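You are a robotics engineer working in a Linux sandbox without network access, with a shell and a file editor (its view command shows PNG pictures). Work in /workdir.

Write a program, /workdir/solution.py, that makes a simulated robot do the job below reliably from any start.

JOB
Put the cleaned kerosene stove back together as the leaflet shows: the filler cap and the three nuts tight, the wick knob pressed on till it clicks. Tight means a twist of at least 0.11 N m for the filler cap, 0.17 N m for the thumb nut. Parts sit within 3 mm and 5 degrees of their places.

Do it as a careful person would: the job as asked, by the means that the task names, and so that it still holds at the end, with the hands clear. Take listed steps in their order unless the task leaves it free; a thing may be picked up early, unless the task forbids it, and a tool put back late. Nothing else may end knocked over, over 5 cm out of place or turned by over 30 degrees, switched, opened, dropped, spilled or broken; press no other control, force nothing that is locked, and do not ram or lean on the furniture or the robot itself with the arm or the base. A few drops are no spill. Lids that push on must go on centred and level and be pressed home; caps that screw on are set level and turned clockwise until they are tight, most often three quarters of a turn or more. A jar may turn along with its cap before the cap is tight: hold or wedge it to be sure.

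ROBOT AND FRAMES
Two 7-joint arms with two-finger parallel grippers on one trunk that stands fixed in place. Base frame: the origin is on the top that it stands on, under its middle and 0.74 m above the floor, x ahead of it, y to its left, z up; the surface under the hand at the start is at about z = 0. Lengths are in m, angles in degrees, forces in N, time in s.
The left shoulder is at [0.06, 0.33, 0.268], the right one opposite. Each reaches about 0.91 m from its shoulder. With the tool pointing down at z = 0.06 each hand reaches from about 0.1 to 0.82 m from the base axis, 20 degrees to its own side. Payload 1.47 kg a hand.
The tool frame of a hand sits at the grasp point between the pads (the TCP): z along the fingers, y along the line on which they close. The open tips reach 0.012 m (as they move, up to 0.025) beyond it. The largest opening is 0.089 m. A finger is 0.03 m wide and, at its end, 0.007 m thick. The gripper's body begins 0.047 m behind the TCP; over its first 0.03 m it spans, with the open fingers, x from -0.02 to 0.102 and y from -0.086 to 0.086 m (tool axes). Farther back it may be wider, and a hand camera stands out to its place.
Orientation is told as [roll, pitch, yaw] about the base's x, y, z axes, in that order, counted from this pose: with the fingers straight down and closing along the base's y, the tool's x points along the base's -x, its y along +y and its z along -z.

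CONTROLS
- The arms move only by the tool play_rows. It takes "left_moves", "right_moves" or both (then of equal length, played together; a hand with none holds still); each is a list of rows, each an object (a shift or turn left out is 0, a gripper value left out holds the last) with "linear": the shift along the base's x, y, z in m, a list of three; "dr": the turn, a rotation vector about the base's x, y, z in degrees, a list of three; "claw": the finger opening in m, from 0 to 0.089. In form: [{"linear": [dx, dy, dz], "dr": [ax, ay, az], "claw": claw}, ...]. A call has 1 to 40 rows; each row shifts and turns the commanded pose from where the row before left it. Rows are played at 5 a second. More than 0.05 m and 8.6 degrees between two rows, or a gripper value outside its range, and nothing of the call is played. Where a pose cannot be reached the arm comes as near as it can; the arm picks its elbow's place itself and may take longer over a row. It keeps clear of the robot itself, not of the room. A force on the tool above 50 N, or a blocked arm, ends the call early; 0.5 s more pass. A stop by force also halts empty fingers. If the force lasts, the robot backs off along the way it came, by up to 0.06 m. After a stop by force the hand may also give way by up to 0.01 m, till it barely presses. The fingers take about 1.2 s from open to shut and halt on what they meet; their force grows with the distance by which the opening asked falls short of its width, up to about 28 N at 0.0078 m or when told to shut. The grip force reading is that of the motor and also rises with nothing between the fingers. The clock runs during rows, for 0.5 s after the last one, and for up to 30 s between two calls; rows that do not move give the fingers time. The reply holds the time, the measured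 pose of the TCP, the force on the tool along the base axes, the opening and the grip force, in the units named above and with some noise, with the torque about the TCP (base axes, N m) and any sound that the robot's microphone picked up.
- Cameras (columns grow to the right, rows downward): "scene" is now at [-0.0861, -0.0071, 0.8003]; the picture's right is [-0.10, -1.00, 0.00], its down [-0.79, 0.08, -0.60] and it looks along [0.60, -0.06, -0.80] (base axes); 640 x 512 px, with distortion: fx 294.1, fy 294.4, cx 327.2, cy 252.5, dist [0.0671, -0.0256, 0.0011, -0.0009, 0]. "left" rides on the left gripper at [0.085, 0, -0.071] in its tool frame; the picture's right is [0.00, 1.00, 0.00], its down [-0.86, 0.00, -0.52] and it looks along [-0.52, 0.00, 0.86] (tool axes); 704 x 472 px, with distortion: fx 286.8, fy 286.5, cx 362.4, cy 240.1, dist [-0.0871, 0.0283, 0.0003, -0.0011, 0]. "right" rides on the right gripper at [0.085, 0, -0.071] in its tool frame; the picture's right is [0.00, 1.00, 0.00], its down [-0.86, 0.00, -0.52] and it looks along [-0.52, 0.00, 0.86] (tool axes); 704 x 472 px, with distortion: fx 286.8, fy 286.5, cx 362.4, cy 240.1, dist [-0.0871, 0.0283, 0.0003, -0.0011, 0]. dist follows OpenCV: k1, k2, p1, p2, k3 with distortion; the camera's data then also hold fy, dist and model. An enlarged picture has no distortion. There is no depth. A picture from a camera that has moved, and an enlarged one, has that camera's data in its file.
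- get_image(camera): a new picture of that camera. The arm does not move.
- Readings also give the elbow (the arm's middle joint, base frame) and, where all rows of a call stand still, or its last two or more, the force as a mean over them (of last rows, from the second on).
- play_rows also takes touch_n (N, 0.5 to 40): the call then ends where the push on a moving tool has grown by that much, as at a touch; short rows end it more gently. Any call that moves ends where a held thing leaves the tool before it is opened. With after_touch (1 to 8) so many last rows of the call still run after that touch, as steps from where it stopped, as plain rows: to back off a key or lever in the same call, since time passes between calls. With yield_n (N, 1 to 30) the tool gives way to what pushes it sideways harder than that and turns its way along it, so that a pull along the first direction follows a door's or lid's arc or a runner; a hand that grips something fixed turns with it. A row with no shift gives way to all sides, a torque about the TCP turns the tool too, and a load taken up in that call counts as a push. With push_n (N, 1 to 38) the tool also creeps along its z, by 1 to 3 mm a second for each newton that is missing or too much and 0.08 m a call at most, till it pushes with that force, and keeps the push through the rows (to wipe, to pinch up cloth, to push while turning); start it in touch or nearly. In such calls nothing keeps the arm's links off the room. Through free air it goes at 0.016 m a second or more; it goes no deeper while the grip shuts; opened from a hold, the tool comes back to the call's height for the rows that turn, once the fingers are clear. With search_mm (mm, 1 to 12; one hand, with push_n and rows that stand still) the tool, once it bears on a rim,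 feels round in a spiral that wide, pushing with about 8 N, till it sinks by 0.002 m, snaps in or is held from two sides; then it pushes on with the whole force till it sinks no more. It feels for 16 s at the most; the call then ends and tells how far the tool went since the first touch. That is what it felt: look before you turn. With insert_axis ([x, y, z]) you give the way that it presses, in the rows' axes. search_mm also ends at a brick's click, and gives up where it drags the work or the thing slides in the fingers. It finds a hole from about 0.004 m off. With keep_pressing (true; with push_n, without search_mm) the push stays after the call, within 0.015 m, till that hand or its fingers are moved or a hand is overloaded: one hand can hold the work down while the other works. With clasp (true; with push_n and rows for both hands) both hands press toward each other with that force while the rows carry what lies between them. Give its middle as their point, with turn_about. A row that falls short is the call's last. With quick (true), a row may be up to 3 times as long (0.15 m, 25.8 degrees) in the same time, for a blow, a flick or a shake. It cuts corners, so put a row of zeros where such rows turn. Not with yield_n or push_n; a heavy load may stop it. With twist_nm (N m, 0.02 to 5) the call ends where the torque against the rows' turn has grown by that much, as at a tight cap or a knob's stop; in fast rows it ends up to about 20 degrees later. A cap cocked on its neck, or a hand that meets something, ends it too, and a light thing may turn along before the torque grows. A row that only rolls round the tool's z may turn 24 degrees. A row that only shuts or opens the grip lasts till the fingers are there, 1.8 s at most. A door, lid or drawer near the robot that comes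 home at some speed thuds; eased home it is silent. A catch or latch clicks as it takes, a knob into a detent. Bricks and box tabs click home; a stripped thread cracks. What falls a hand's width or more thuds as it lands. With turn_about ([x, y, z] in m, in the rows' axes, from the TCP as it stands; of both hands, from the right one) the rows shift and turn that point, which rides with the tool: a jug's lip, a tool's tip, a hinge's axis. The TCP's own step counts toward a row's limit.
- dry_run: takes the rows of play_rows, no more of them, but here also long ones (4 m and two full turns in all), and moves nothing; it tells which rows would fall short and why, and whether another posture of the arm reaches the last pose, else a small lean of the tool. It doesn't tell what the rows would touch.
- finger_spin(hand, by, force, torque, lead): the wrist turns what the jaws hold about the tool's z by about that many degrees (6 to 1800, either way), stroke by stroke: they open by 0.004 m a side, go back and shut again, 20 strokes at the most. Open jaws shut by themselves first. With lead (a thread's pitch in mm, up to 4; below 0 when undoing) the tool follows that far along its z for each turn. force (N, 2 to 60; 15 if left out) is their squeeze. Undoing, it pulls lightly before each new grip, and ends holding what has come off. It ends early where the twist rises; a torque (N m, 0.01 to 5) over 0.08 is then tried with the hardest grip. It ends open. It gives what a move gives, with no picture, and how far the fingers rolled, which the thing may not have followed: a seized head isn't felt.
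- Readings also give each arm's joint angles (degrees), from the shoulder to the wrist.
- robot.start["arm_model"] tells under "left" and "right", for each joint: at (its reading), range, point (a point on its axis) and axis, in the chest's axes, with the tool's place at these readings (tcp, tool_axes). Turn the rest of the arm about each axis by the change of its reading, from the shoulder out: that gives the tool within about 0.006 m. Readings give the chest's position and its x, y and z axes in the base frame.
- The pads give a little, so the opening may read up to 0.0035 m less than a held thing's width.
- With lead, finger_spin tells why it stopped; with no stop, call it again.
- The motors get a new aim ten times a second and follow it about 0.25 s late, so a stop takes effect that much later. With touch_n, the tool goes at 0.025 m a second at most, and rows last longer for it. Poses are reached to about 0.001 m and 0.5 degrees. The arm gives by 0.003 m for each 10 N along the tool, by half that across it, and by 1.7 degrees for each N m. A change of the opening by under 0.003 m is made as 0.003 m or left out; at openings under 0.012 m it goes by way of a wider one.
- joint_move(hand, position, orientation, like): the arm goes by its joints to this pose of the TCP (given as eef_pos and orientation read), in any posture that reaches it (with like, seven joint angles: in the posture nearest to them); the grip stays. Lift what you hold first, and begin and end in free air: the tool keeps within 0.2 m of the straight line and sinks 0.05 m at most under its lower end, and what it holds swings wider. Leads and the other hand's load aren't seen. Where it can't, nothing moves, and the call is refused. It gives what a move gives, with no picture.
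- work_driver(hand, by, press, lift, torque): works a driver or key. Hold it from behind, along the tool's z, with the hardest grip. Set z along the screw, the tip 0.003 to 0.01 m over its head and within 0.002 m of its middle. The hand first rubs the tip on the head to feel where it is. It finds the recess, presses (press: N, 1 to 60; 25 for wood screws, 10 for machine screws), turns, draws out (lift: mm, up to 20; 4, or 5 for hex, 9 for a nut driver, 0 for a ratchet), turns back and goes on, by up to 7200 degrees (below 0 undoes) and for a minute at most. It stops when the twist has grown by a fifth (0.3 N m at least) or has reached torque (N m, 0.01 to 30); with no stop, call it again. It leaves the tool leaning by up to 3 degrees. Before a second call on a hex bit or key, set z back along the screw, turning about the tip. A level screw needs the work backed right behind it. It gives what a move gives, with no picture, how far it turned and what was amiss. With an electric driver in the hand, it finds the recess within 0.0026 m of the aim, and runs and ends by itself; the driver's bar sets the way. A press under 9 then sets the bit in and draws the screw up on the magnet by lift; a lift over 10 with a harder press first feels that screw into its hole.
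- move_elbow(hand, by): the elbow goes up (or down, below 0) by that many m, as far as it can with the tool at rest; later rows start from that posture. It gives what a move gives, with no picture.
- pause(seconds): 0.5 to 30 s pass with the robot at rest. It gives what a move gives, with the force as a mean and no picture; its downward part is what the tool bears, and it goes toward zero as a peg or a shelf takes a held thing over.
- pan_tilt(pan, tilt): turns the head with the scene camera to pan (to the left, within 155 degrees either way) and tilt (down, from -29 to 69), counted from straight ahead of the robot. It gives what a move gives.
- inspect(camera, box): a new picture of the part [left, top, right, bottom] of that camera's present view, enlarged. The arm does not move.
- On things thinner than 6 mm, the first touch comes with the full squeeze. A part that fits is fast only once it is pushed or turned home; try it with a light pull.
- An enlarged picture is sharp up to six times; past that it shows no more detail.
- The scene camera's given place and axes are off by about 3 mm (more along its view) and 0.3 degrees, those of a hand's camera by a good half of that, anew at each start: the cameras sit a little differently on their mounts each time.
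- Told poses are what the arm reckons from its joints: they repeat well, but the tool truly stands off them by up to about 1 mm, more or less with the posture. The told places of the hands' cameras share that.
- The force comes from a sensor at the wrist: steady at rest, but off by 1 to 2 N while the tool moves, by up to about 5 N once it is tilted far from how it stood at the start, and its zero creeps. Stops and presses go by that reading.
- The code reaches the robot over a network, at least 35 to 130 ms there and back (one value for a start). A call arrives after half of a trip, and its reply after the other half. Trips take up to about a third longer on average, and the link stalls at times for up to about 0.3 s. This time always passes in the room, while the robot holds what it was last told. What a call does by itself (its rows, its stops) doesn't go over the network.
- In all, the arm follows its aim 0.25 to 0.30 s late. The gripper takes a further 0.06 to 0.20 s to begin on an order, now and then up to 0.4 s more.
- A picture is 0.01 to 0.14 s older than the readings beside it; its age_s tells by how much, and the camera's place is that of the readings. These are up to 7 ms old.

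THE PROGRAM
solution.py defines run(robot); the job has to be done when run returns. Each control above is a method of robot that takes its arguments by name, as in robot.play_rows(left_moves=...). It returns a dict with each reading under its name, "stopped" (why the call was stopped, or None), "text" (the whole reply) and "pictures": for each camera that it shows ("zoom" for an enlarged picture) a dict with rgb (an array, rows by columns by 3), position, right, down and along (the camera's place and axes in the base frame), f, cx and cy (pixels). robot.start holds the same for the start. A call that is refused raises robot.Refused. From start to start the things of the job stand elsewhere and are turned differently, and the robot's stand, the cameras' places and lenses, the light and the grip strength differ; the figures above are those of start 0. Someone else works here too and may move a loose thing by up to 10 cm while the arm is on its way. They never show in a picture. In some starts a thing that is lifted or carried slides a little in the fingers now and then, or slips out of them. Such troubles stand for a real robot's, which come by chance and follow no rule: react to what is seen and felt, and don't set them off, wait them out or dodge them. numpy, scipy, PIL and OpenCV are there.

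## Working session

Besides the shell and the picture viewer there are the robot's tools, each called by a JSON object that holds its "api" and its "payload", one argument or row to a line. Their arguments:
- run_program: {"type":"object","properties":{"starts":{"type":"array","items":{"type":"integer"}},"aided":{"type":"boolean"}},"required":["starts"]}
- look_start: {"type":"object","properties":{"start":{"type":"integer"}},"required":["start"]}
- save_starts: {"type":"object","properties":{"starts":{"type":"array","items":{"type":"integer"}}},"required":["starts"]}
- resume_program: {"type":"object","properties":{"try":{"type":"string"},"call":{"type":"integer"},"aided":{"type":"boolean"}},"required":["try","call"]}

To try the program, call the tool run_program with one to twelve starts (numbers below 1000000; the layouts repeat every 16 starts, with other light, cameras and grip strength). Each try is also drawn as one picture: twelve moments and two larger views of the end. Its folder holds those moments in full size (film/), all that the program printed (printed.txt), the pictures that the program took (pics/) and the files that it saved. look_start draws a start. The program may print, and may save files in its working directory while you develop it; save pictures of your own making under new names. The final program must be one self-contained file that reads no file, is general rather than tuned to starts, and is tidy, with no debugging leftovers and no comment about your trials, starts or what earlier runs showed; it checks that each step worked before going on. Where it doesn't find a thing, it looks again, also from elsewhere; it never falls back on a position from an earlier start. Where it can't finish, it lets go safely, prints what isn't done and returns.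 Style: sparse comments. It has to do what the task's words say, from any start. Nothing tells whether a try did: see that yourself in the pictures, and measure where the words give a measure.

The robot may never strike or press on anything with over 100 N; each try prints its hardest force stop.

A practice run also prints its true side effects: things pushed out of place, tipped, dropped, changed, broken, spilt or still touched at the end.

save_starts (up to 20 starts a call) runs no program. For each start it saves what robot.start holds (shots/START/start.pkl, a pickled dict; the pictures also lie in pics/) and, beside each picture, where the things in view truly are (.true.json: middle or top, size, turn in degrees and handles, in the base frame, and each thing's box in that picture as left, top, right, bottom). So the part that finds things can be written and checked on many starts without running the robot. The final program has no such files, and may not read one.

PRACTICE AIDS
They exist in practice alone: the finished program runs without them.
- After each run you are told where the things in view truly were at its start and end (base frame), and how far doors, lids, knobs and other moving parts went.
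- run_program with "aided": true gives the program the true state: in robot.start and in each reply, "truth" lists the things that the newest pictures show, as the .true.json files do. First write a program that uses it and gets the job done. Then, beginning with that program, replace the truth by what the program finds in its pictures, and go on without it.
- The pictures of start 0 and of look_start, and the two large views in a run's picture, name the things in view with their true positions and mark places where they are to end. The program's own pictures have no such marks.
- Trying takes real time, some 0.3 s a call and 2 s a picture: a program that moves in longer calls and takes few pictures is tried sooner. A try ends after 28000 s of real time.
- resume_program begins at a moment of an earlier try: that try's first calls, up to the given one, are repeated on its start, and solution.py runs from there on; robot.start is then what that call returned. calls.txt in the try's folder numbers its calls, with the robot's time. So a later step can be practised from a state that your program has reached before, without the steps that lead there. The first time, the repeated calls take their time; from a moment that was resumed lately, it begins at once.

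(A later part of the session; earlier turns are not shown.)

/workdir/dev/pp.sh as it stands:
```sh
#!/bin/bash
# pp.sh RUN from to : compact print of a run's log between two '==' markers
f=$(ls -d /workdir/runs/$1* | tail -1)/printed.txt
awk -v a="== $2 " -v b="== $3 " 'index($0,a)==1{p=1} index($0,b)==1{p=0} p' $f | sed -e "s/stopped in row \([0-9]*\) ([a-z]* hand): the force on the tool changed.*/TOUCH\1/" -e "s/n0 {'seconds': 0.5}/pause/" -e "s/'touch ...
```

{"api": "run_program", "payload": {
  "starts": [36,32,33,35,38,41,43,44],
  "aided": true
}}

```text
start 36: the program ran to its end; ended at 791 s after 492 calls; force stops 0; side effects: ks plate is still touched; picture: runs/017_start36/film.png
truly, at the start (base frame, m): kerosene stove tank middle [0.509, 0.07, 0.094], turned 81.0 degrees; wick ring middle [0.636, -0.334, 0.031], turned 41.0 degrees; wick guide middle [0.582, -0.116, 0.027], turned 93.0 degrees; inner flame tube middle [0.566, -0.211, 0.043], turned 93.0 degrees; outer flame tube middle [0.454, -0.12, 0.042], turned 110.0 degrees; stove chimney middle [0.47, -0.345, 0.061], turned 162.0 degrees; stove top plate middle [0.493, 0.42, 0.035], turned 83.0 degrees; spacer post middle [0.654, -0.262, 0.064], turned 93.0 degrees; spacer post middle [0.65, -0.192, 0.064], turned 93.0 degrees; spacer post middle [0.646, -0.122, 0.064], turned 93.0 degrees; filler cap middle [0.494, 0.274, 0.013], turned -140.0 degrees; wick knob middle [0.676, 0.523, 0.017], turned 109.0 degrees; thumb nut middle [0.649, 0.282, 0.015], turned -110.0 degrees; thumb nut middle [0.659, 0.407, 0.015], turned -156.0 degrees; thumb nut middle [0.651, 0.458, 0.015], turned 83.0 degrees; stove leaflet middle [0.216, 0.024, 0.133], turned 84.0 degrees
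truly, at the end (base frame, m): kerosene stove tank middle [0.533, 0.056, 0.094], turned 60.0 degrees; inner flame tube middle [0.533, 0.056, 0.135], turned 101.0 degrees; outer flame tube middle [0.533, 0.057, 0.132], turned 130.0 degrees; stove chimney middle [0.533, 0.057, 0.113], turned 176.0 degrees; stove top plate middle [0.532, 0.057, 0.204], turned -53.0 degrees; spacer post middle [0.457, 0.1, 0.116], turned -175.0 degrees; spacer post middle [0.533, -0.033, 0.116], turned 78.0 degrees; spacer post middle [0.609, 0.1, 0.116], turned 55.0 degrees; filler cap middle [0.606, 0.014, 0.07], turned 126.0 degrees; wick knob middle [0.532, 0.14, 0.073], turned 1.0 degrees; thumb nut middle [0.649, 0.282, 0.015], turned -110.0 degrees; thumb nut middle [0.659, 0.407, 0.015], turned -156.0 degrees; thumb nut middle [0.651, 0.458, 0.015], turned 83.0 degrees; stove leaflet middle [0.216, 0.024, 0.133], turned 84.0 degrees; second stove board middle [0.523, 0.417, 0.009], turned 83.0 degrees; first stove board middle [0.535, -0.213, 0.019], turned 93.0 degrees
uch_n': 18} [526.7, 110.7, 241.0] [-0.5, 20.8, 97.7] F [1.3, -0.2, -4.4] T [0.14, 0.19, -0.08] w 0.0047 26.6  
      off [ 0.3  0.2 -1.7] [-0.1 -0.5  0.6]
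  #481 l n3  [525.4, 110.8, 241.1] [-0.4, 21.2, 98.2] F [1.4, 0.1, -4.4] T [0.1, 0.22, -0.09] w 0.0047 26.8  
      off [ 0.3  1.  -1.5] [-0.  -0.1  0.6]
    fit TANK [482] d [-0.488  0.138 -0.   ] r [-0. -0. -0.] sway [-0.  0. -0.] sup [0.73]
    fit TANK [482, 483] d [-0.099 -0.159 -0.   ] r [ 0. -0.  0.] sway [-0.  0. -0.] sup [0.72, 0.63]
    fit TANK [484] d [ 0.  0. -0.] r [-0. -0. -0.] sway [-0.578  0.746 -0.   ] sup [0.62]
    fit PLATE [483, 484] d [-0.236 -0.525  0.804] r [-0.61  -0.241 -0.086] sway [-0. -0. -0.] sup [0.76, 0.77]
  #485 l n1  [525.0, 109.6, 241.8] [-0.3, 20.7, 97.8] F [1.3, 0.2, -4.8] T [0.12, 0.22, -0.09] w 0.0047 26.9  
  #486 l n2  [525.3, 109.3, 241.8] [-0.4, 20.6, 97.7] F [1.3, 0.0, -4.2] T [0.13, 0.22, -0.07] w 0.0047 26.7  
  #487 l n4  [525.3, 109.3, 226.9] [-0.4, 20.6, 97.7] F [1.4, 0.0, -4.2] T [0.13, 0.23, -0.07] w 0.0047 26.8  
  #488 l n3  [525.4, 109.4, 226.9] [-0.4, 20.6, 97.7] F [1.3, 0.0, -4.2] T [0.12, 0.21, -0.07] w 0.0047 27.5  
  #489 l n3  [524.3, 109.9, 228.1] [0.1, 20.3, 97.9] F [1.3, 0.1, -4.2] T [0.11, 0.21, -0.07] w 0.0047 26.2  
  #490 l n7 {'touch_n': 4} [524.4, 109.8, 224.9] [0.1, 20.5, 97.9] F [1.3, -0.2, -3.0] T [0.02, 0.14, -0.07] w 0.0047 26.8 stopped in row 6 (left hand): the force on the tool changed by as much as w stopped in row 6 (left hand): the force on the tool changed by as much as was asked; the commanded pose now lies on the row's line, as far along as the tool got
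  #491 l n2  [524.5, 109.7, 225.0] [0.1, 20.5, 97.9] F [1.4, 0.2, -3.6] T [0.03, 0.21, -0.06] w 0.0047 27.3  
   entered -0.6270479579295052 [-0.435 -0.187 15.627]
  #492 l n5 {'push_n': 6, 'insert_axis': [0, 0, -1], 'search_mm': 4} [524.6, 110.5, 224.4] [0.1, 20.4, 97.2] F [0.7, 1.3, 1.0] T [0.16, 0.16, -0.06] w 0.0047 26.3  the left tool went since the first touch: [-0.0001, 0.0011, -0.0003]
   entered -0.027047957929487998 [-1.001  0.599 14.932]
top plate: it would not go on
Traceback (most recent call last):
  File "solution.py", line 1509, in run
    job.install(job.parts[k])
    ~~~~~~~~~~~^^^^^^^^^^^^^^
  File "solution.py", line 1385, in install
    raise GiveUp(f"the {part.name} failed six times")
<run_path>.GiveUp: the top plate failed six times

END ['top plate', 'thumb nut', 'thumb nut', 'thumb nut']

start 32: the program ran to its end; ended at 622 s after 316 calls; force stops 0; side effects: ks leaflet is still touched; picture: runs/017_start32/film.png
truly, at the start (base frame, m): kerosene stove tank middle [0.447, 0.013, 0.094], turned 91.0 degrees; wick ring middle [0.516, -0.176, 0.029], turned -52.0 degrees; wick guide middle [0.517, -0.307, 0.027], turned -169.0 degrees; inner flame tube middle [0.656, -0.465, 0.021], turned 67.0 degrees; outer flame tube middle [0.368, -0.262, 0.042], turned -98.0 degrees; stove chimney middle [0.416, -0.467, 0.06], turned 104.0 degrees; stove top plate middle [0.468, 0.286, 0.035], turned 94.0 degrees; spacer post middle [0.596, -0.376, 0.064], turned 90.0 degrees; spacer post middle [0.596, -0.306, 0.064], turned 90.0 degrees; spacer post middle [0.596, -0.236, 0.064], turned 90.0 degrees; filler cap middle [0.607, 0.15, 0.013], turned 114.0 degrees; wick knob middle [0.633, 0.396, 0.017], turned 152.0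 degrees; thumb nut middle [0.651, 0.254, 0.011], turned -132.0 degrees; thumb nut middle [0.562, 0.436, 0.009], turned 122.0 degrees; thumb nut middle [0.62, 0.2, 0.015], turned 91.0 degrees; second stove board middle [0.498, 0.288, 0.009], turned 94.0 degrees
truly, at the end (base frame, m): kerosene stove tank middle [0.447, 0.013, 0.094], turned 91.0 degrees; wick ring middle [0.448, 0.013, 0.083], turned 37.0 degrees; wick guide middle [0.448, 0.013, 0.079], turned 74.0 degrees; inner flame tube middle [0.656, -0.465, 0.021], turned 67.0 degrees; outer flame tube middle [0.368, -0.262, 0.042], turned -98.0 degrees; stove chimney middle [0.416, -0.467, 0.06], turned 104.0 degrees; stove top plate middle [0.468, 0.286, 0.035], turned 94.0 degrees; spacer post middle [0.596, -0.376, 0.064], turned 90.0 degrees; spacer post middle [0.596, -0.306, 0.064], turned 90.0 degrees; spacer post middle [0.596, -0.236, 0.064], turned 90.0 degrees; filler cap middle [0.531, 0.015, 0.07], turned -144.0 degrees; wick knob middle [0.404, 0.085, 0.073], turned 83.0 degrees; thumb nut middle [0.651, 0.254, 0.011], turned -132.0 degrees; thumb nut middle [0.562, 0.436, 0.009], turned 122.0 degrees; thumb nut middle [0.62, 0.2, 0.015], turned 91.0 degrees; first stove board middle [0.481, -0.32, 0.019], turned 90.0 degrees
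the right upper arm leant on something, up to 4 N
  #292 r n14  [667.0, -416.0, 142.3] [0.0, -0.1, -103.0] F [0.5, 0.0, 0.3] T [0.01, 0.06, 0.0] w 0.0887 0.1  the right upper arm leant on something, up to 4 N
   study [ 0.656 -0.465  0.021] 85 -> [ 0.655 -0.465  0.021] 86.5 0.49
inner flame tube: no hand can take it where it lies
  #294 r n10  [578.8, -219.9, 400.3] [-0.2, 0.0, -90.0] F [0.5, -0.3, 0.1] T [0.05, 0.07, -0.01] w 0.0887 0.2  
  #296 r n25  [579.4, -480.0, 400.4] [0.0, 0.2, 89.9] F [0.6, -0.4, -0.1] T [0.08, 0.08, -0.01] w 0.0887 0.1  
   cand inner flame tube 298 [ 0.343 -0.203  0.043] -> [ 0.326 -0.206  0.034] 149 0.4 0.2 0.47 -0.008
   cand inner flame tube 299 [ 0.643 -0.465  0.023] -> [ 0.656 -0.465  0.021] 85 0.7 0.67 0.67 -0.002
  #300 r n8  [645.4, -514.0, 142.2] [-0.2, 0.0, 77.3] F [0.2, 0.0, -0.1] T [0.02, 0.03, -0.02] w 0.0887 0.2  
  #302 r n14  [703.4, -475.2, 142.1] [0.0, -0.1, 167.2] F [0.2, -0.4, 0.1] T [0.08, 0.01, -0.01] w 0.0887 0.0  
  #304 r n14  [666.4, -416.6, 142.6] [0.4, 0.1, -102.9] F [0.7, -0.4, 0.0] T [0.07, 0.08, -0.01] w 0.0887 0.0  
   study [ 0.656 -0.465  0.021] 85 -> [ 0.655 -0.465  0.02 ] 86.7 0.43
inner flame tube: no hand can take it where it lies
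  #306 r n10  [579.7, -219.7, 399.6] [0.0, 0.2, -90.1] F [0.3, -0.4, 0.2] T [0.07, 0.05, 0.0] w 0.0887 0.0  
  #308 r n25  [580.3, -479.6, 399.9] [0.1, -0.2, 90.3] F [0.5, -0.3, 0.0] T [0.06, 0.07, -0.01] w 0.0887 0.2  
   cand inner flame tube 310 [ 0.644 -0.465  0.023] -> [ 0.656 -0.465  0.021] 85 0.7 0.67 0.67 -0.002
  #311 r n8  [645.2, -513.2, 142.0] [-0.2, 0.2, 77.5] F [0.3, -0.7, 0.4] T [0.1, 0.04, -0.01] w 0.0887 0.1  
  #313 r n14  [705.5, -476.6, 142.5] [-0.2, -0.2, 167.3] F [0.6, -0.3, -0.1] T [0.05, 0.08, -0.01] w 0.0887 0.1  
  #315 r n14  [666.7, -416.1, 142.3] [0.2, 0.0, -102.9] F [0.5, -0.3, 0.2] T [0.06, 0.08, -0.03] w 0.0887 0.1  
   study [ 0.656 -0.465  0.021] 85 -> [ 0.655 -0.465  0.021] 86.5 0.5
inner flame tube: no hand can take it where it lies
Traceback (most recent call last):
  File "solution.py", line 1509, in run
    job.install(job.parts[k])
    ~~~~~~~~~~~^^^^^^^^^^^^^^
  File "solution.py", line 1385, in install
    raise GiveUp(f"the {part.name} failed six times")
<run_path>.GiveUp: the inner flame tube failed six times

END ['inner flame tube', 'outer flame tube', 'chimney', 'spacer post', 'spacer post', 'spacer post', 'top plate', 'thumb nut', 'thumb nut', 'thumb nut']

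start 33: the program ran to its end; ended at 997 s after 666 calls; force stops 0; side effects: ks tank is still touched; picture: runs/017_start33/film.png
truly, at the start (base frame, m): kerosene stove tank middle [0.549, 0.04, 0.094], turned 98.0 degrees; wick ring middle [0.618, -0.389, 0.031], turned 67.0 degrees; wick guide middle [0.537, -0.14, 0.027], turned -60.0 degrees; inner flame tube middle [0.611, -0.265, 0.043], turned -33.0 degrees; outer flame tube middle [0.435, -0.198, 0.042], turned -113.0 degrees; stove chimney middle [0.413, -0.384, 0.058], turned -29.0 degrees; stove top plate middle [0.521, 0.447, 0.025], turned -178.0 degrees; spacer post middle [0.668, -0.328, 0.064], turned 86.0 degrees; spacer post middle [0.673, -0.258, 0.064], turned 86.0 degrees; spacer post middle [0.677, -0.188, 0.064], turned 86.0 degrees; filler cap middle [0.556, 0.213, 0.013], turned -146.0 degrees; wick knob middle [0.418, 0.27, 0.017], turned 99.0 degrees; thumb nut middle [0.685, 0.216, 0.011], turned -71.0 degrees; thumb nut middle [0.622, 0.259, 0.015], turned 8.0 degrees; stove leaflet middle [0.202, 0.034, 0.133], turned 86.0 degrees; second stove board middle [0.545, 0.357, 0.009], turned 88.0 degrees
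truly, at the end (base frame, m): kerosene stove tank middle [0.523, 0.055, 0.094], turned 108.0 degrees; wick ring middle [0.522, 0.055, 0.083], turned 91.0 degrees; wick guide middle [0.522, 0.055, 0.079], turned -67.0 degrees; inner flame tube middle [0.522, 0.055, 0.135], turned 10.0 degrees; outer flame tube middle [0.523, 0.055, 0.132], turned -99.0 degrees; stove chimney middle [0.523, 0.055, 0.113], turned 36.0 degrees; stove top plate middle [0.522, 0.045, 0.199], turned -17.0 degrees; spacer post middle [0.588, -0.004, 0.116], turned 93.0 degrees; spacer post middle [0.439, 0.027, 0.116], turned 70.0 degrees; spacer post middle [0.541, 0.141, 0.116], turned 70.0 degrees; filler cap middle [0.603, 0.08, 0.07], turned -153.0 degrees; wick knob middle [0.461, 0.111, 0.073], turned 62.0 degrees; thumb nut middle [0.685, 0.216, 0.011], turned -71.0 degrees; thumb nut middle [0.461, 0.025, 0.186], turned -41.0 degrees; thumb nut middle [0.698, 0.433, 0.01], turned 49.0 degrees; stove leaflet middle [0.202, 0.034, 0.133], turned 86.0 degrees
39 -0.275  0.   ] r [-0.    -0.    -0.902] sway [-0. -0.  0.] sup [0.78]
  #650 l n4  [440.4, 28.4, 219.9] [-0.1, -0.3, 154.7] F [-1.2, 1.1, 0.4] T [-0.16, -0.19, 0.0] w 0.034 0.0  
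  #651 l n3 {'touch_n': 4} [440.5, 28.5, 208.9] [-0.1, -0.3, 154.7] F [-1.3, 0.9, 0.7] T [-0.13, -0.19, 0.0] w 0.034 0.1  
  #652 l n2  [440.5, 28.5, 209.0] [-0.1, -0.3, 154.7] F [-1.4, 0.8, 0.6] T [-0.12, -0.2, 0.0] w 0.034 0.1  
    fit TANK [653] d [2.745 5.834 0.   ] r [-0.  0.  0.] sway [ 0. -0.  0.] sup [0.48]
  #654 l n3  [443.7, 34.6, 209.0] [-0.1, -0.3, 154.7] F [-1.2, 0.9, 0.2] T [-0.13, -0.2, 0.0] w 0.034 0.1  
  #655 l n1  [437.2, 27.1, 209.3] [0.8, -0.2, 153.4] F [-10.6, -9.2, 1.4] T [-0.41, 0.06, -0.1] w 0.0055 27.7  
      off [-6.4 -7.5  0.4] [-0.8  0.4 -1.2]
thumb nut: the fingers did not close on it
  #656 l n1  [437.0, 27.0, 209.0] [0.8, -0.2, 153.4] F [-1.2, 1.0, 0.3] T [-0.15, -0.18, 0.0] w 0.014 0.2  
  #657 l n5 {'touch_n': 18} [443.4, 34.8, 233.3] [0.2, 0.0, 154.3] F [-1.4, 0.8, 0.2] T [-0.12, -0.22, -0.01] w 0.014 0.1  
  #658 l n3  [443.4, 34.6, 239.3] [0.2, -0.1, 154.3] F [-0.9, 0.7, 0.3] T [-0.12, -0.16, -0.01] w 0.014 0.1  
  #659 l n4  [443.6, 34.7, 239.5] [-0.1, 0.3, 174.6] F [-1.6, 0.7, 0.0] T [-0.12, -0.23, -0.01] w 0.034 0.1  
    fit TANK [660] d [ 5.275 -4.287 -0.   ] r [ 0.    -0.     3.823] sway [-0.  0. -0.] sup [0.37]
  #661 l n5  [450.1, 24.8, 220.1] [-0.1, -0.1, 178.0] F [-0.5, 1.0, 0.3] T [-0.15, -0.08, 0.0] w 0.034 0.1  
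  #662 l n3 {'touch_n': 4} [450.1, 25.0, 208.4] [-0.1, -0.1, 178.0] F [-1.0, 0.7, 0.4] T [-0.11, -0.16, -0.01] w 0.034 0.1  
  #663 l n2  [450.2, 25.0, 208.9] [-0.1, -0.1, 178.0] F [-1.0, 0.6, 0.5] T [-0.1, -0.15, -0.01] w 0.034 0.0  
    fit TANK [664] d [-8.583  0.57  -0.   ] r [-0.    -0.    -7.237] sway [ 0. -0. -0.] sup [0.71]
  #665 l n5  [438.9, 36.5, 208.8] [-0.1, -0.1, 171.1] F [-0.9, 1.0, 0.3] T [-0.16, -0.14, -0.02] w 0.034 0.1  
  #666 l n1  [434.4, 29.2, 209.3] [0.5, -0.2, 170.3] F [-6.7, -9.1, 0.4] T [-0.3, -0.07, -0.08] w 0.0055 27.7  
      off [-4.5 -7.2  0.6] [-0.5  0.2 -0.8]
thumb nut: the fingers did not close on it
Traceback (most recent call last):
  File "solution.py", line 1509, in run
    job.install(job.parts[k])
    ~~~~~~~~~~~^^^^^^^^^^^^^^
  File "solution.py", line 1385, in install
    raise GiveUp(f"the {part.name} failed six times")
<run_path>.GiveUp: the thumb nut failed six times

END ['thumb nut', 'thumb nut', 'thumb nut']

start 35: the program ran to its end; ended at 1065 s after 621 calls; force stops 0; side effects: ks plate is still touched; picture: runs/017_start35/film.png
truly, at the start (base frame, m): kerosene stove tank middle [0.54, 0.036, 0.094], turned -83.0 degrees; wick ring middle [0.59, -0.395, 0.029], turned 3.0 degrees; wick guide middle [0.512, -0.144, 0.027], turned -140.0 degrees; inner flame tube middle [0.67, -0.417, 0.022], turned 5.0 degrees; outer flame tube middle [0.424, -0.171, 0.042], turned 5.0 degrees; stove chimney middle [0.439, -0.401, 0.058], turned 29.0 degrees; stove top plate middle [0.468, 0.423, 0.031], turned -179.0 degrees; spacer post middle [0.668, -0.302, 0.064], turned 93.0 degrees; spacer post middle [0.664, -0.233, 0.064], turned 93.0 degrees; spacer post middle [0.659, -0.163,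 0.064], turned 93.0 degrees; filler cap middle [0.699, 0.209, 0.008], turned -31.0 degrees; wick knob middle [0.688, 0.45, 0.017], turned 62.0 degrees; thumb nut middle [0.693, 0.366, 0.01], turned 110.0 degrees; thumb nut middle [0.619, 0.233, 0.015], turned -65.0 degrees; thumb nut middle [0.434, 0.27, 0.015], turned 132.0 degrees; stove leaflet middle [0.215, 0.01, 0.133], turned 85.0 degrees
truly, at the end (base frame, m): kerosene stove tank middle [0.54, 0.036, 0.094], turned -83.0 degrees; wick ring middle [0.54, 0.037, 0.083], turned 157.0 degrees; wick guide middle [0.539, 0.037, 0.079], turned -100.0 degrees; inner flame tube middle [0.54, 0.036, 0.135], turned -145.0 degrees; outer flame tube middle [0.539, 0.036, 0.132], turned 37.0 degrees; stove chimney middle [0.54, 0.037, 0.113], turned 113.0 degrees; stove top plate middle [0.541, 0.036, 0.204], turned -92.0 degrees; spacer post middle [0.487, 0.107, 0.116], turned 163.0 degrees; spacer post middle [0.505, -0.045, 0.116], turned 128.0 degrees; spacer post middle [0.627, 0.047, 0.116], turned -167.0 degrees; filler cap middle [0.456, 0.027, 0.07], turned -113.0 degrees; wick knob middle [0.59, -0.031, 0.073], turned -5.0 degrees; thumb nut middle [0.693, 0.366, 0.01], turned 110.0 degrees; thumb nut middle [0.619, 0.233, 0.015], turned -65.0 degrees; thumb nut middle [0.434, 0.27, 0.015], turned 132.0 degrees; second stove board middle [0.539, 0.355, 0.009], turned 84.0 degrees
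the first touch: [0.0005, 0.002, -0.0004]
      off [ 0.8  1.7 -0.3] [ 0.2 -0.1 -1. ]
   entered -0.30514359939090574 [-0.154  2.403 15.179]
top plate: it would not go on
  #611 l n4 {'touch_n': 18} [574.0, 87.8, 240.4] [-0.4, -16.9, -122.7] F [0.3, 0.0, -3.4] T [0.13, -0.03, -0.02] w 0.0048 27.1  
      off [ 0.8 -0.7 -1.2] [0.2 0.2 0.9]
  #612 l n3  [573.1, 86.6, 240.4] [0.0, -17.1, -122.0] F [0.5, 0.1, -3.2] T [0.13, 0.0, -0.03] w 0.0048 26.8  
      off [ 0.5 -0.1 -1.7] [-0.  -0.1  0.8]
    fit TANK [613] d [-0.163  0.135 -0.   ] r [-0.     0.     0.271] sway [ 0.  0. -0.] sup [0.81]
    fit TANK [613, 614] d [-0.014  0.019 -0.   ] r [-0.     0.    -0.046] sway [ 0.  0. -0.] sup [0.81, 0.78]
    fit TANK [615] d [ 0.  0. -0.] r [-0. -0.  0.] sway [-0.833 -0.411 -0.   ] sup [0.61]
    fit PLATE [614, 615] d [ 0.025  0.309 -0.141] r [ 0.28  -0.103 -0.369] sway [ 0. -0. -0.] sup [0.88, 0.81]
  #616 l n1  [572.3, 86.5, 241.5] [-0.1, -17.5, -121.9] F [0.4, 0.0, -3.1] T [0.14, -0.03, -0.02] w 0.0048 27.0  
  #617 l n2  [572.3, 86.5, 241.6] [-0.1, -17.5, -122.0] F [0.4, -0.2, -3.2] T [0.17, -0.03, -0.02] w 0.0048 26.3  
  #618 l n4  [571.9, 86.6, 226.7] [-0.2, -17.5, -122.0] F [0.2, -0.2, -3.2] T [0.17, -0.04, -0.01] w 0.0048 26.7  
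  #619 l n7 {'touch_n': 4} [572.4, 86.7, 224.5] [-0.1, -17.7, -122.0] F [0.8, 0.2, -1.8] T [-0.05, 0.06, 0.01] w 0.0048 26.8 stopped in row 5 (left hand): the force on the tool changed by as much as w stopped in row 5 (left hand): the force on the tool changed by as much as was asked; the commanded pose now lies on the row's line, as far along as the tool got
  #620 l n2  [572.4, 86.7, 224.7] [-0.1, -17.6, -121.9] F [0.5, 0.2, -2.3] T [0.03, 0.02, 0.0] w 0.0048 26.4  
   entered -0.7633973931915616 [ 0.603 -0.563 15.954]
  #621 l n5 {'push_n': 6, 'insert_axis': [0, 0, -1], 'search_mm': 4} [573.2, 87.2, 224.2] [-0.1, -17.4, -121.8] F [-0.8, 0.5, 2.9] T [0.05, -0.02, -0.09] w 0.0048 26.6  the left tool went since the first touch: [0.0005, 0.0007, -0.0004]
   entered -0.2633973931915612 [ 1.559 -0.008 15.249]
top plate: it would not go on
Traceback (most recent call last):
  File "solution.py", line 1509, in run
    job.install(job.parts[k])
    ~~~~~~~~~~~^^^^^^^^^^^^^^
  File "solution.py", line 1385, in install
    raise GiveUp(f"the {part.name} failed six times")
<run_path>.GiveUp: the top plate failed six times

END ['top plate', 'thumb nut', 'thumb nut', 'thumb nut']

start 38: the program ran to its end; ended at 222 s after 119 calls; force stops 6, the hardest at 64 N; side effects: ks tank is still touched; picture: runs/017_start38/film.png
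truly, at the start (base frame, m): kerosene stove tank middle [0.608, 0.014, 0.094], turned -10.0 degrees; wick ring middle [0.63, -0.459, 0.031], turned 26.0 degrees; wick guide middle [0.525, -0.193, 0.027], turned 154.0 degrees; inner flame tube middle [0.594, -0.312, 0.043], turned -79.0 degrees; outer flame tube middle [0.433, -0.268, 0.042], turned 121.0 degrees; stove chimney middle [0.48, -0.445, 0.061], turned -106.0 degrees; stove top plate middle [0.51, 0.392, 0.025], turned -16.0 degrees; spacer post middle [0.675, -0.379, 0.064], turned 91.0 degrees; spacer post middle [0.674, -0.309, 0.064], turned 91.0 degrees; spacer post middle [0.672, -0.239, 0.064], turned 91.0 degrees; filler cap middle [0.59, 0.208, 0.016], turned -5.0 degrees; wick knob middle [0.677, 0.414, 0.017], turned 81.0 degrees; thumb nut middle [0.653, 0.247, 0.015], turned 81.0 degrees; thumb nut middle [0.666, 0.318, 0.015], turned 175.0 degrees; thumb nut middle [0.67, 0.357, 0.015], turned 81.0 degrees; stove leaflet middle [0.259, 0.028, 0.133], turned 88.0 degrees
truly, at the end (base frame, m): kerosene stove tank middle [0.639, 0.099, 0.098], turned 46.0 degrees; wick ring middle [0.63, -0.459, 0.031], turned 26.0 degrees; wick guide middle [0.525, -0.193, 0.027], turned 154.0 degrees; inner flame tube middle [0.594, -0.312, 0.043], turned -79.0 degrees; outer flame tube middle [0.433, -0.268, 0.042], turned 121.0 degrees; stove chimney middle [0.48, -0.445, 0.061], turned -106.0 degrees; stove top plate middle [0.501, 0.413, 0.025], turned -12.0 degrees; spacer post middle [0.675, -0.379, 0.064], turned 91.0 degrees; spacer post middle [0.674, -0.309, 0.064], turned 91.0 degrees; spacer post middle [0.672, -0.239, 0.064], turned 91.0 degrees; filler cap middle [0.592, 0.234, 0.016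], turned -1.0 degrees; wick knob middle [0.66, 0.18, 0.077], turned 116.0 degrees; thumb nut middle [0.652, 0.283, 0.015], turned 85.0 degrees; thumb nut middle [0.661, 0.354, 0.015], turned 171.0 degrees; thumb nut middle [0.661, 0.394, 0.015], turned 85.0 degrees; second stove board middle [0.534, 0.349, 0.009], turned 86.0 degrees
 the hardest at 60 N
      off [ 3.8 -2.2 16.3] [-0.1 -0.7 -0.2]
  #115 l n3  [585.9, 153.1, 160.8] [-1.1, -0.5, 76.5] F [4.9, -2.9, 18.5] T [0.33, 0.4, 0.03] w 0.0796 0.1 stopped in row 2 (left hand): the force on the tool passed its limit at 62  stops so far: 3, the hardest at 62 N | stopped in row 2 (left hand): the force on the tool passed its limit at 62 N (the readings are from after the stop); the commanded pose is now the measured one
filler cap: the hand was stopped on its way
  #116 l n3  [587.4, 151.7, 161.7] [-1.2, -0.3, 76.1] F [5.3, -3.1, 18.2] T [0.35, 0.4, 0.04] w 0.0796 0.1 stopped in row 2 (left hand): the force on the tool passed its limit at 50  stops so far: 4, the hardest at 62 N | stopped in row 2 (left hand): the force on the tool passed its limit at 50 N (the readings are from after the stop); the commanded pose is now the measured one
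filler cap: the hand was stopped on its way
  #117 l n3  [581.2, 157.0, 148.6] [-0.7, -0.1, 76.9] F [0.5, -0.1, 44.5] T [0.46, 0.64, -0.19] w 0.0764 0.0  stops so far: 4, the hardest at 62 N
      off [ 3.7 -1.8 16.3] [-0.1 -0.7 -0. ]
  #118 l n3  [585.3, 153.8, 160.7] [-1.0, -0.7, 76.6] F [4.6, -3.2, 18.3] T [0.3, 0.41, 0.0] w 0.0796 0.1 stopped in row 2 (left hand): the force on the tool passed its limit at 64  stops so far: 5, the hardest at 64 N | stopped in row 2 (left hand): the force on the tool passed its limit at 64 N (the readings are from after the stop); the commanded pose is now the measured one
filler cap: the hand was stopped on its way
  #119 l n3  [587.7, 151.8, 161.9] [-1.1, -0.8, 76.6] F [4.9, -3.1, 18.4] T [0.31, 0.39, 0.04] w 0.0796 0.1 stopped in row 2 (left hand): the force on the tool passed its limit at 50  stops so far: 6, the hardest at 64 N | stopped in row 2 (left hand): the force on the tool passed its limit at 50 N (the readings are from after the stop); the commanded pose is now the measured one
filler cap: the hand was stopped on its way
Traceback (most recent call last):
  File "solution.py", line 1509, in run
    job.install(job.parts[k])
    ~~~~~~~~~~~^^^^^^^^^^^^^^
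  File "solution.py", line 1385, in install
    raise GiveUp(f"the {part.name} failed six times")
<run_path>.GiveUp: the filler cap failed six times

END ['filler cap', 'wick ring', 'wick guide', 'inner flame tube', 'outer flame tube', 'chimney', 'spacer post', 'spacer post', 'spacer post', 'top plate', 'thumb nut', 'thumb nut', 'thumb nut']

start 41: the program ran to its end; ended at 1132 s after 696 calls; force stops 0; side effects: ks nut0 is still touched; picture: runs/017_start41/film.png
truly, at the start (base frame, m): kerosene stove tank middle [0.521, 0.112, 0.094], turned -102.0 degrees; wick ring middle [0.543, -0.29, 0.031], turned -15.0 degrees; wick guide middle [0.591, -0.079, 0.025], turned -125.0 degrees; inner flame tube middle [0.464, -0.089, 0.043], turned 112.0 degrees; outer flame tube middle [0.419, -0.171, 0.042], turned -16.0 degrees; stove chimney middle [0.403, -0.33, 0.058], turned -31.0 degrees; stove top plate middle [0.513, 0.393, 0.035], turned 90.0 degrees; spacer post middle [0.653, -0.282, 0.064], turned 86.0 degrees; spacer post middle [0.657, -0.212, 0.064], turned 86.0 degrees; spacer post middle [0.662, -0.143, 0.064], turned 86.0 degrees; filler cap middle [0.663, 0.28, 0.016], turned 90.0 degrees; wick knob middle [0.663, 0.506, 0.017], turned 90.0 degrees; thumb nut middle [0.665, 0.337, 0.015], turned 90.0 degrees; thumb nut middle [0.665, 0.393, 0.015], turned 90.0 degrees; thumb nut middle [0.665, 0.449, 0.015], turned 90.0 degrees; first stove board middle [0.542, -0.22, 0.019], turned 86.0 degrees
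truly, at the end (base frame, m): kerosene stove tank middle [0.521, 0.112, 0.094], turned -102.0 degrees; wick ring middle [0.521, 0.113, 0.083], turned -10.0 degrees; wick guide middle [0.521, 0.113, 0.079], turned 9.0 degrees; inner flame tube middle [0.521, 0.113, 0.135], turned 150.0 degrees; outer flame tube middle [0.521, 0.112, 0.132], turned 23.0 degrees; stove chimney middle [0.521, 0.112, 0.113], turned 56.0 degrees; stove top plate middle [0.522, 0.114, 0.204], turned 8.0 degrees; spacer post middle [0.607, 0.095, 0.116], turned 61.0 degrees; spacer post middle [0.461, 0.047, 0.116], turned 71.0 degrees; spacer post middle [0.494, 0.196, 0.116], turned -146.0 degrees; filler cap middle [0.439, 0.13, 0.07], turned 96.0 degrees; wick knob middle [0.547, 0.033, 0.073], turned 6.0 degrees; thumb nut middle [0.454, 0.053, 0.198], turned 127.0 degrees; thumb nut middle [0.665, 0.393, 0.015], turned 90.0 degrees; thumb nut middle [0.665, 0.449, 0.015], turned 90.0 degrees; stove leaflet middle [0.225, -0.006, 0.133], turned 81.0 degrees
[-1.932 -0.272 -0.   ] r [0.    0.    1.462] sway [ 0. -0. -0.] sup [0.7, 0.05]
    fit TANK [685] d [ 0. -0. -0.] r [ 0. -0.  0.] sway [ 1.677  3.477 -0.   ] sup [0.2]
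    fit NUT [684, 685] d [0.746 0.788 1.07 ] r [ 0.039 -0.336 -0.   ] sway [ 0. -0. -0.] sup [0.91, 0.56]
  #686 l n2  [453.0, 54.7, 233.4] [0.7, 1.2, -148.9] F [-0.1, 0.0, -0.1] T [0.01, -0.01, 0.03] w 0.0249 28.0  
  #687 l n2  [452.9, 55.0, 233.0] [0.7, 1.1, -148.9] F [-0.2, 0.1, -0.5] T [-0.01, -0.02, 0.04] w 0.0249 27.7  
    fit TANK [688] d [-0.771  0.037 -0.   ] r [0.    0.    0.705] sway [ 0.  0. -0.] sup [0.73]
    fit TANK [688, 689] d [ 0.177 -0.221  0.   ] r [-0.     0.    -0.215] sway [-0. -0.  0.] sup [0.79, 0.05]
    fit TANK [690] d [ 0.  0. -0.] r [ 0. -0.  0.] sway [ 1.669  3.439 -0.   ] sup [0.2]
    fit NUT [689, 690] d [-0.032  0.058  0.184] r [ 0.098 -0.079  0.001] sway [ 0. -0. -0.] sup [0.9, 0.4]
  #691 l n1  [452.5, 54.1, 232.8] [0.6, 1.1, -148.4] F [0.1, 0.1, -0.2] T [-0.01, 0.03, 0.03] w 0.0249 27.9  
  #692 l n2  [452.6, 54.1, 232.9] [0.7, 1.1, -148.4] F [-0.1, 0.2, -0.1] T [-0.02, -0.01, 0.04] w 0.0249 27.8  
  #693 l n4  [452.7, 53.9, 219.6] [0.8, 1.2, -148.4] F [0.3, -0.1, 3.1] T [-0.04, 0.02, 0.03] w 0.0249 27.7  
      off [ 0.4 -0.3  1.7] [ 0.1 -0.2 -0.1]
  #694 l n7 {'touch_n': 4} [452.7, 54.0, 219.5] [0.6, 1.1, -148.4] F [-0.3, 0.2, 0.7] T [-0.01, -0.03, 0.03] w 0.0249 27.6 stopped in row 3 (left hand): the force on the tool changed by as much as w stopped in row 3 (left hand): the force on the tool changed by as much as was asked; the commanded pose now lies on the row's line, as far along as the tool got
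  #695 l n2  [452.7, 54.0, 219.5] [0.6, 1.1, -148.4] F [-0.3, 0.3, 0.5] T [-0.02, 0.01, 0.04] w 0.0249 27.7  
   entered -4.586267222433022 [ 0.386 -0.083 15.589]
  #696 l n5 {'push_n': 6, 'insert_axis': [0, 0, -1], 'search_mm': 4} [451.9, 53.3, 219.5] [1.1, 1.0, -148.8] F [0.0, -0.6, 5.6] T [0.0, 0.01, 0.03] w 0.0249 27.8  the left tool went since the first touch: [-0.0012, -0.0006, 0.0]
   entered -4.586267222433022 [-0.326 -1.023 15.588]
thumb nut: it would not go on
Traceback (most recent call last):
  File "solution.py", line 1509, in run
    job.install(job.parts[k])
    ~~~~~~~~~~~^^^^^^^^^^^^^^
  File "solution.py", line 1385, in install
    raise GiveUp(f"the {part.name} failed six times")
<run_path>.GiveUp: the thumb nut failed six times

END ['thumb nut', 'thumb nut', 'thumb nut']

start 43: the program ran to its end; ended at 2043 s after 1124 calls; force stops 0; side effects: none; picture: runs/017_start43/film.png
truly, at the start (base frame, m): kerosene stove tank middle [0.631, 0.019, 0.094], turned -82.0 degrees; wick ring middle [0.627, -0.408, 0.029], turned 0.0 degrees; wick guide middle [0.592, -0.187, 0.027], turned 85.0 degrees; inner flame tube middle [0.628, -0.322, 0.043], turned 179.0 degrees; outer flame tube middle [0.419, -0.218, 0.042], turned -159.0 degrees; stove chimney middle [0.445, -0.395, 0.059], turned -18.0 degrees; stove top plate middle [0.52, 0.345, 0.035], turned 90.0 degrees; spacer post middle [0.68, -0.312, 0.064], turned 98.0 degrees; spacer post middle [0.67, -0.243, 0.064], turned 98.0 degrees; spacer post middle [0.66, -0.174, 0.064], turned 98.0 degrees; filler cap middle [0.546, 0.2, 0.013], turned 151.0 degrees; thumb nut middle [0.672, 0.289, 0.015], turned 90.0 degrees; thumb nut middle [0.536, 0.488, 0.009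], turned 167.0 degrees; thumb nut middle [0.629, 0.489, 0.009], turned -69.0 degrees; stove leaflet middle [0.229, 0.026, 0.133], turned 94.0 degrees; second stove board middle [0.55, 0.345, 0.009], turned 90.0 degrees
truly, at the end (base frame, m): kerosene stove tank middle [0.627, 0.016, 0.094], turned -86.0 degrees; wick ring middle [0.628, 0.016, 0.083], turned 146.0 degrees; wick guide middle [0.627, 0.016, 0.079], turned 9.0 degrees; inner flame tube middle [0.627, 0.016, 0.135], turned -161.0 degrees; outer flame tube middle [0.628, 0.016, 0.132], turned 150.0 degrees; stove chimney middle [0.627, 0.016, 0.113], turned 72.0 degrees; stove top plate middle [0.627, 0.016, 0.189], turned 34.0 degrees; spacer post middle [0.577, 0.088, 0.116], turned -169.0 degrees; spacer post middle [0.715, 0.023, 0.116], turned 34.0 degrees; spacer post middle [0.589, -0.064, 0.116], turned 107.0 degrees; filler cap middle [0.544, 0.009, 0.07], turned -86.0 degrees; wick knob middle [0.675, -0.054, 0.073], turned 66.0 degrees; thumb nut middle [0.578, 0.088, 0.183], turned 100.0 degrees; thumb nut middle [0.715, 0.022, 0.184], turned -12.0 degrees; thumb nut middle [0.589, -0.064, 0.185], turned -105.0 degrees; second stove board middle [0.55, 0.345, 0.009], turned 90.0 degrees
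  #1108 l n1  [707.5, 22.0, 207.4] [0.1, 19.9, -175.3] F [0.7, 0.9, 0.5] T [-0.22, 0.08, -0.03] w 0.0248 27.8  
   stroke 90 [-87.895   0.782 178.09 ]
  #1109 l n19 {'twist_nm': 0.22} [714.1, 30.1, 207.1] [-0.4, 20.8, 94.8] F [0.5, -0.4, 5.5] T [-0.17, 0.26, -0.01] w 0.0248 28.2  
      off [-0.2 -0.2  2.6] [-0.7 -0.5  0.2]
  #1110 l n1  [714.1, 30.1, 207.0] [-0.4, 20.8, 94.8] F [1.1, 0.6, 0.4] T [-0.11, 0.18, -0.05] w 0.0338 0.0  
      off [-0.2 -0.2  2.5] [-0.7 -0.5  0.2]
      TRUE kerosene stove tank [0.627, 0.016, 0.094] -86.0 0 [0.0, 0.187]
      TRUE thumb nut [0.578, 0.088, 0.183] 100.0 0 [0.176, 0.19]
      TRUE thumb nut [0.715, 0.022, 0.184] 79.0 0 [0.177, 0.191]
      TRUE thumb nut [0.589, -0.064, 0.185] -105.0 0 [0.178, 0.192]
  #1112 l n13  [706.9, 22.6, 206.8] [-0.1, 20.3, -175.3] F [0.9, 1.3, 0.4] T [-0.24, 0.12, -0.05] w 0.0338 0.0  
  #1113 l n3  [707.0, 22.7, 206.6] [-0.2, 20.3, -175.4] F [0.9, 1.4, 0.5] T [-0.24, 0.13, -0.05] w 0.0338 0.1  
  #1114 l n1  [706.9, 22.1, 206.7] [-0.1, 20.3, -175.4] F [0.7, -0.3, 0.8] T [-0.27, 0.08, -0.04] w 0.0241 28.0  
   stroke 90 [-87.51    0.541 177.442]
  #1115 l n19 {'twist_nm': 0.22} [714.0, 30.4, 206.3] [-0.6, 20.3, 94.7] F [4.1, -1.1, 3.4] T [-0.13, 0.32, 0.0] w 0.0241 27.7  
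      off [ 0.1 -0.3  2.3] [-0.4 -0.4  0.2]
  #1116 l n1  [714.0, 30.4, 206.1] [-0.5, 20.2, 94.6] F [0.9, 0.6, 0.5] T [-0.1, 0.15, -0.03] w 0.0338 0.0  
      off [ 0.1 -0.3  2.1] [-0.3 -0.3  0.1]
      TRUE kerosene stove tank [0.627, 0.016, 0.094] -86.0 0 [0.0, 0.187]
      TRUE thumb nut [0.578, 0.088, 0.183] 100.0 0 [0.176, 0.19]
      TRUE thumb nut [0.715, 0.022, 0.184] -12.0 0 [0.177, 0.191]
      TRUE thumb nut [0.589, -0.064, 0.185] -105.0 0 [0.178, 0.192]
  #1118 l n13  [706.9, 22.0, 208.1] [-0.1, 20.0, -175.4] F [1.1, 0.9, 0.4] T [-0.17, 0.16, -0.02] w 0.0338 0.0  
  #1119 l n3 {'touch_n': 18} [706.6, 22.3, 219.5] [-0.1, 20.0, -175.5] F [0.9, 0.8, 0.5] T [-0.15, 0.14, -0.03] w 0.0338 0.1  
  #1120 l n3  [706.5, 22.7, 237.7] [-0.1, 20.0, -175.5] F [0.8, 1.0, 0.4] T [-0.19, 0.12, -0.02] w 0.0338 0.1  
    fit NUT [1121, 1122] d [ 0.313 -0.42   1.096] r [-0.929 -0.019  0.017] sway [0. 0. 0.] sup [0.83, 0.38]
   examine [-0.278  0.444  1.096] 0.9 0.6838020557116034 0.6067631829008379
REPORT thumb nut: [ 0  1 -1] t0/0
STATE 14 call 1123
  #1124 l n18  [420.3, 480.2, 331.0] [-0.3, -35.1, -65.8] F [1.1, 0.9, 0.4] T [-0.12, 0.19, -0.08] w 0.0889 0.1  
END []

start 44: the program ran to its end; ended at 866 s after 597 calls; force stops 0; side effects: ks plate is still touched; picture: runs/017_start44/film.png
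truly, at the start (base frame, m): kerosene stove tank middle [0.621, -0.073, 0.094], turned 105.0 degrees; wick ring middle [0.671, -0.472, 0.031], turned -28.0 degrees; wick guide middle [0.566, -0.486, 0.027], turned 57.0 degrees; inner flame tube middle [0.623, -0.352, 0.043], turned 104.0 degrees; outer flame tube middle [0.398, -0.379, 0.04], turned -87.0 degrees; stove chimney middle [0.422, -0.497, 0.058], turned -90.0 degrees; stove top plate middle [0.538, 0.25, 0.035], turned 91.0 degrees; spacer post middle [0.674, -0.416, 0.064], turned 94.0 degrees; spacer post middle [0.67, -0.346, 0.064], turned 94.0 degrees; spacer post middle [0.665, -0.276, 0.064], turned 94.0 degrees; filler cap middle [0.686, 0.109, 0.013], turned 161.0 degrees; wick knob middle [0.601, 0.408, 0.013], turned -15.0 degrees; thumb nut middle [0.691, 0.197, 0.015], turned 91.0 degrees; thumb nut middle [0.606, 0.107, 0.01], turned -36.0 degrees; thumb nut middle [0.689, 0.309, 0.015], turned 91.0 degrees; stove leaflet middle [0.227, -0.04, 0.133], turned 109.0 degrees
truly, at the end (base frame, m): kerosene stove tank middle [0.68, -0.168, 0.094], turned 92.0 degrees; wick ring middle [0.681, -0.168, 0.083], turned 43.0 degrees; wick guide middle [0.681, -0.168, 0.08], turned 53.0 degrees; inner flame tube middle [0.681, -0.168, 0.136], turned 87.0 degrees; outer flame tube middle [0.681, -0.169, 0.133], turned -17.0 degrees; stove chimney middle [0.681, -0.169, 0.114], turned -31.0 degrees; stove top plate middle [0.619, -0.065, 0.211], turned 106.0 degrees; spacer post middle [0.593, -0.171, 0.117], turned 144.0 degrees; spacer post middle [0.727, -0.243, 0.116], turned 82.0 degrees; spacer post middle [0.723, -0.091, 0.118], turned -174.0 degrees; filler cap middle [0.764, -0.165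, 0.075], turned -18.0 degrees; wick knob middle [0.636, -0.096, 0.075], turned 153.0 degrees; thumb nut middle [0.691, 0.197, 0.015], turned 91.0 degrees; thumb nut middle [0.606, 0.107, 0.01], turned -36.0 degrees; thumb nut middle [0.689, 0.309, 0.015], turned 91.0 degrees; first stove board middle [0.56, -0.403, 0.019], turned 85.0 degrees
6, 105.7] [0.0, 0.1, 120.8] F [-0.1, 0.1, 0.5] T [-0.01, -0.01, 0.02] w 0.0139 0.0  
    fit PLATE [584] d [-0.004 -0.584  0.282] r [0.    0.    0.097] sway [-0. -0.  0.] sup [0.74]
  #585 l n4  [511.9, 294.9, 86.5] [0.0, 0.1, 120.9] F [0.0, 0.0, 0.6] T [0.02, 0.0, 0.02] w 0.0139 0.1  
  #586 l n3  [511.6, 294.0, 86.4] [0.0, 0.1, 120.8] F [0.1, -0.1, 0.7] T [0.03, 0.01, 0.02] w 0.0139 0.1  
  #587 l n9 {'touch_n': 4} [511.5, 294.2, 53.5] [0.0, 0.1, 120.9] F [0.0, 0.0, 0.5] T [0.02, 0.0, 0.02] w 0.0139 0.1  
  #588 l n1  [511.6, 294.0, 53.6] [-0.3, -0.3, 120.9] F [0.4, -0.1, 0.6] T [0.02, 0.0, 0.04] w 0.0048 27.3  
  #589 l n3 {'touch_n': 18} [511.7, 294.2, 65.9] [-0.3, -0.3, 120.8] F [-0.3, -0.1, -2.8] T [0.16, 0.02, 0.02] w 0.0048 26.9  
  #590 l n3  [511.6, 294.4, 98.9] [-0.3, -0.2, 120.9] F [0.0, 0.1, -2.7] T [0.14, 0.09, 0.02] w 0.0048 26.9  
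  #591 l n6  [510.9, 294.1, 233.9] [-0.3, -0.3, 120.8] F [0.0, 0.0, -2.6] T [0.14, 0.08, 0.02] w 0.0048 26.9  
  #592 l n10  [583.5, -32.0, 240.5] [-0.6, -1.2, 135.8] F [-6.4, 11.1, 0.6] T [0.47, 0.14, 0.2] w 0.0048 27.1  
      off [-0.4  3.8 -0.3] [0.8 0.4 0.5]
  #593 l n3  [584.4, -33.0, 243.1] [-0.5, -0.6, 135.7] F [-10.1, 14.6, 3.6] T [0.51, 0.1, 0.25] w 0.0053 26.5  
      off [0.5 2.8 2.3] [0.4 0.1 0.4]
top plate: the hand fell short of its goal
  #594 l n3  [584.5, -34.2, 242.9] [-0.5, 0.1, 135.6] F [-9.4, 15.6, 4.9] T [0.4, -0.07, 0.29] w 0.0053 26.8  
      off [0.6 1.6 2.1] [-0.1 -0.4  0.3]
    fit TANK [595] d [-3.297  2.934  0.   ] r [-0.    -0.     2.404] sway [-0. -0.  0.] sup [0.19]
    fit TANK [596, 597] d [-7.51  -1.299 -0.   ] r [ 0. -0.  0.] sway [-0.  0. -0.] sup [0.21, 0.35]
    fit TANK [596, 597] d [ 1.843  0.464 -0.   ] r [ 0.     0.    -7.356] sway [ 0. -0. -0.] sup [0.24, 0.34]
   find_tank [ 0.678 -0.162 -0.   ] -13.110980212592922 0.30900574806131015
top plate: the tank has moved
Traceback (most recent call last):
  File "solution.py", line 1509, in run
    job.install(job.parts[k])
    ~~~~~~~~~~~^^^^^^^^^^^^^^
  File "solution.py", line 1380, in install
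    self.advance(part)
    ~~~~~~~~~~~~^^^^^^
  File "solution.py", line 1359, in advance
    self.deliver(part, arm)
    ~~~~~~~~~~~~^^^^^^^^^^^
  File "solution.py", line 1208, in deliver
    raise GiveUp(f"there is no room to set the {part.name} down")
<run_path>.GiveUp: there is no room to set the top plate down

END ['top plate', 'thumb nut', 'thumb nut', 'thumb nut']
```

```bash
cd /workdir/dev; for s in 36 32 33 35 38 41 43 44; do echo "--- $s"; grep -E "^==|^[a-z ]*: |short" ../runs/017_start$s/printed.txt | sed 's/   short /s/; s/\(s-\?[0-9]*\.[0-9]\)[0-9]*/\1/; s/^== \([0-9]*\) .* t \([0-9]*\).*/|\1@\2/' | cut -c1-60 | tr '\n' ' '; echo; done; ./pp.sh 017_start38 0 2 | grep -v "^ *off" | tail -42 | head -34 | cut -c1-170
```

```text
--- 36
|0@ s2.1 |1@ s7.7 |2@ s0.4 |3@ s0.2 |4@ s-3.0 |5@ s0.2 |6@ s0.3 |7@ s-0.3 |8@ s0.2 |9@ s0.2 |10@ top plate: the hand fell short of its goal top plate: the tank has moved top plate: the hand fell short of its goal top plate: it has turned in the fingers top plate: it would not go on top plate: it would not go on 
--- 32
|0@ s2.1 |1@ s5.8 |2@ s0.3 |3@ s0.4 |4@ inner flame tube: no hand can take it where it lies inner flame tube: no hand can take it where it lies inner flame tube: no hand can take it where it lies inner flame tube: no hand can take it where it lies inner flame tube: no hand can take it where it lies inner flame tube: no hand can take it where it lies 
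--- 33
|0@ s2.5 |1@ filler cap: it is no longer there s5.9 |2@ s0.1 |3@ s37.9 |4@ s-3.0 |5@ s0.5 |6@ s0.0 |7@ s0.2 |8@ s0.1 |9@ s0.5 |10@ top plate: the hand fell short of its goal top plate: it would not go on s7.1 |11@ s5.3 thumb nut: the fingers met something beside it thumb nut: the fingers did not close on it thumb nut: the fingers did not close on it thumb nut: the fingers did not close on it thumb nut: the fingers did not close on it thumb nut: the fingers did not close on it 
--- 35
|0@ s1.4 |1@ s6.1 |2@ s0.2 |3@ s0.4 |4@ s0.1 |5@ s0.4 |6@ s0.2 |7@ s-0.0 |8@ s0.5 |9@ s0.3 |10@ top plate: it would not go on top plate: it would not go on top plate: it would not go on top plate: it would not go on top plate: it would not go on top plate: it would not go on 
--- 38
|0@ s2.0 |1@ filler cap: the hand fell short of its goal filler cap: the hand was stopped on its way filler cap: the hand was stopped on its way filler cap: the hand was stopped on its way filler cap: the hand was stopped on its way filler cap: the hand was stopped on its way 
--- 41
|0@ s1.3 |1@ filler cap: the fingers did not close on it filler cap: it is no longer there s6.4 |2@ s0.0 |3@ s0.2 |4@ s-2.8 |5@ s0.3 |6@ s0.2 |7@ s0.2 |8@ s0.2 |9@ s-0.4 |10@ top plate: it would not go on top plate: it would not go on s12.1 |11@ thumb nut: it would not go on thumb nut: it would not go on thumb nut: it would not go on thumb nut: it would not go on thumb nut: it would not go on thumb nut: it would not go on 
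--- 43
|0@ s1.9 |1@ s5.1 |2@ s0.0 |3@ s0.0 |4@ s-3.2 |5@ s-0.0 |6@ chimney: it would not go on s0.0 |7@ s0.3 |8@ s0.1 |9@ s0.0 |10@ s10.3 |11@ s6.4 |12@ s5.5 |13@ s6.2 
--- 44
|0@ s1.7 |1@ s5.7 |2@ s0.2 |3@ s-0.0 |4@ s-3.2 |5@ s-0.0 |6@ s0.0 |7@ s-0.6 |8@ s-0.3 |9@ s0.0 |10@ top plate: the hand fell short of its goal top plate: the tank has moved 
```

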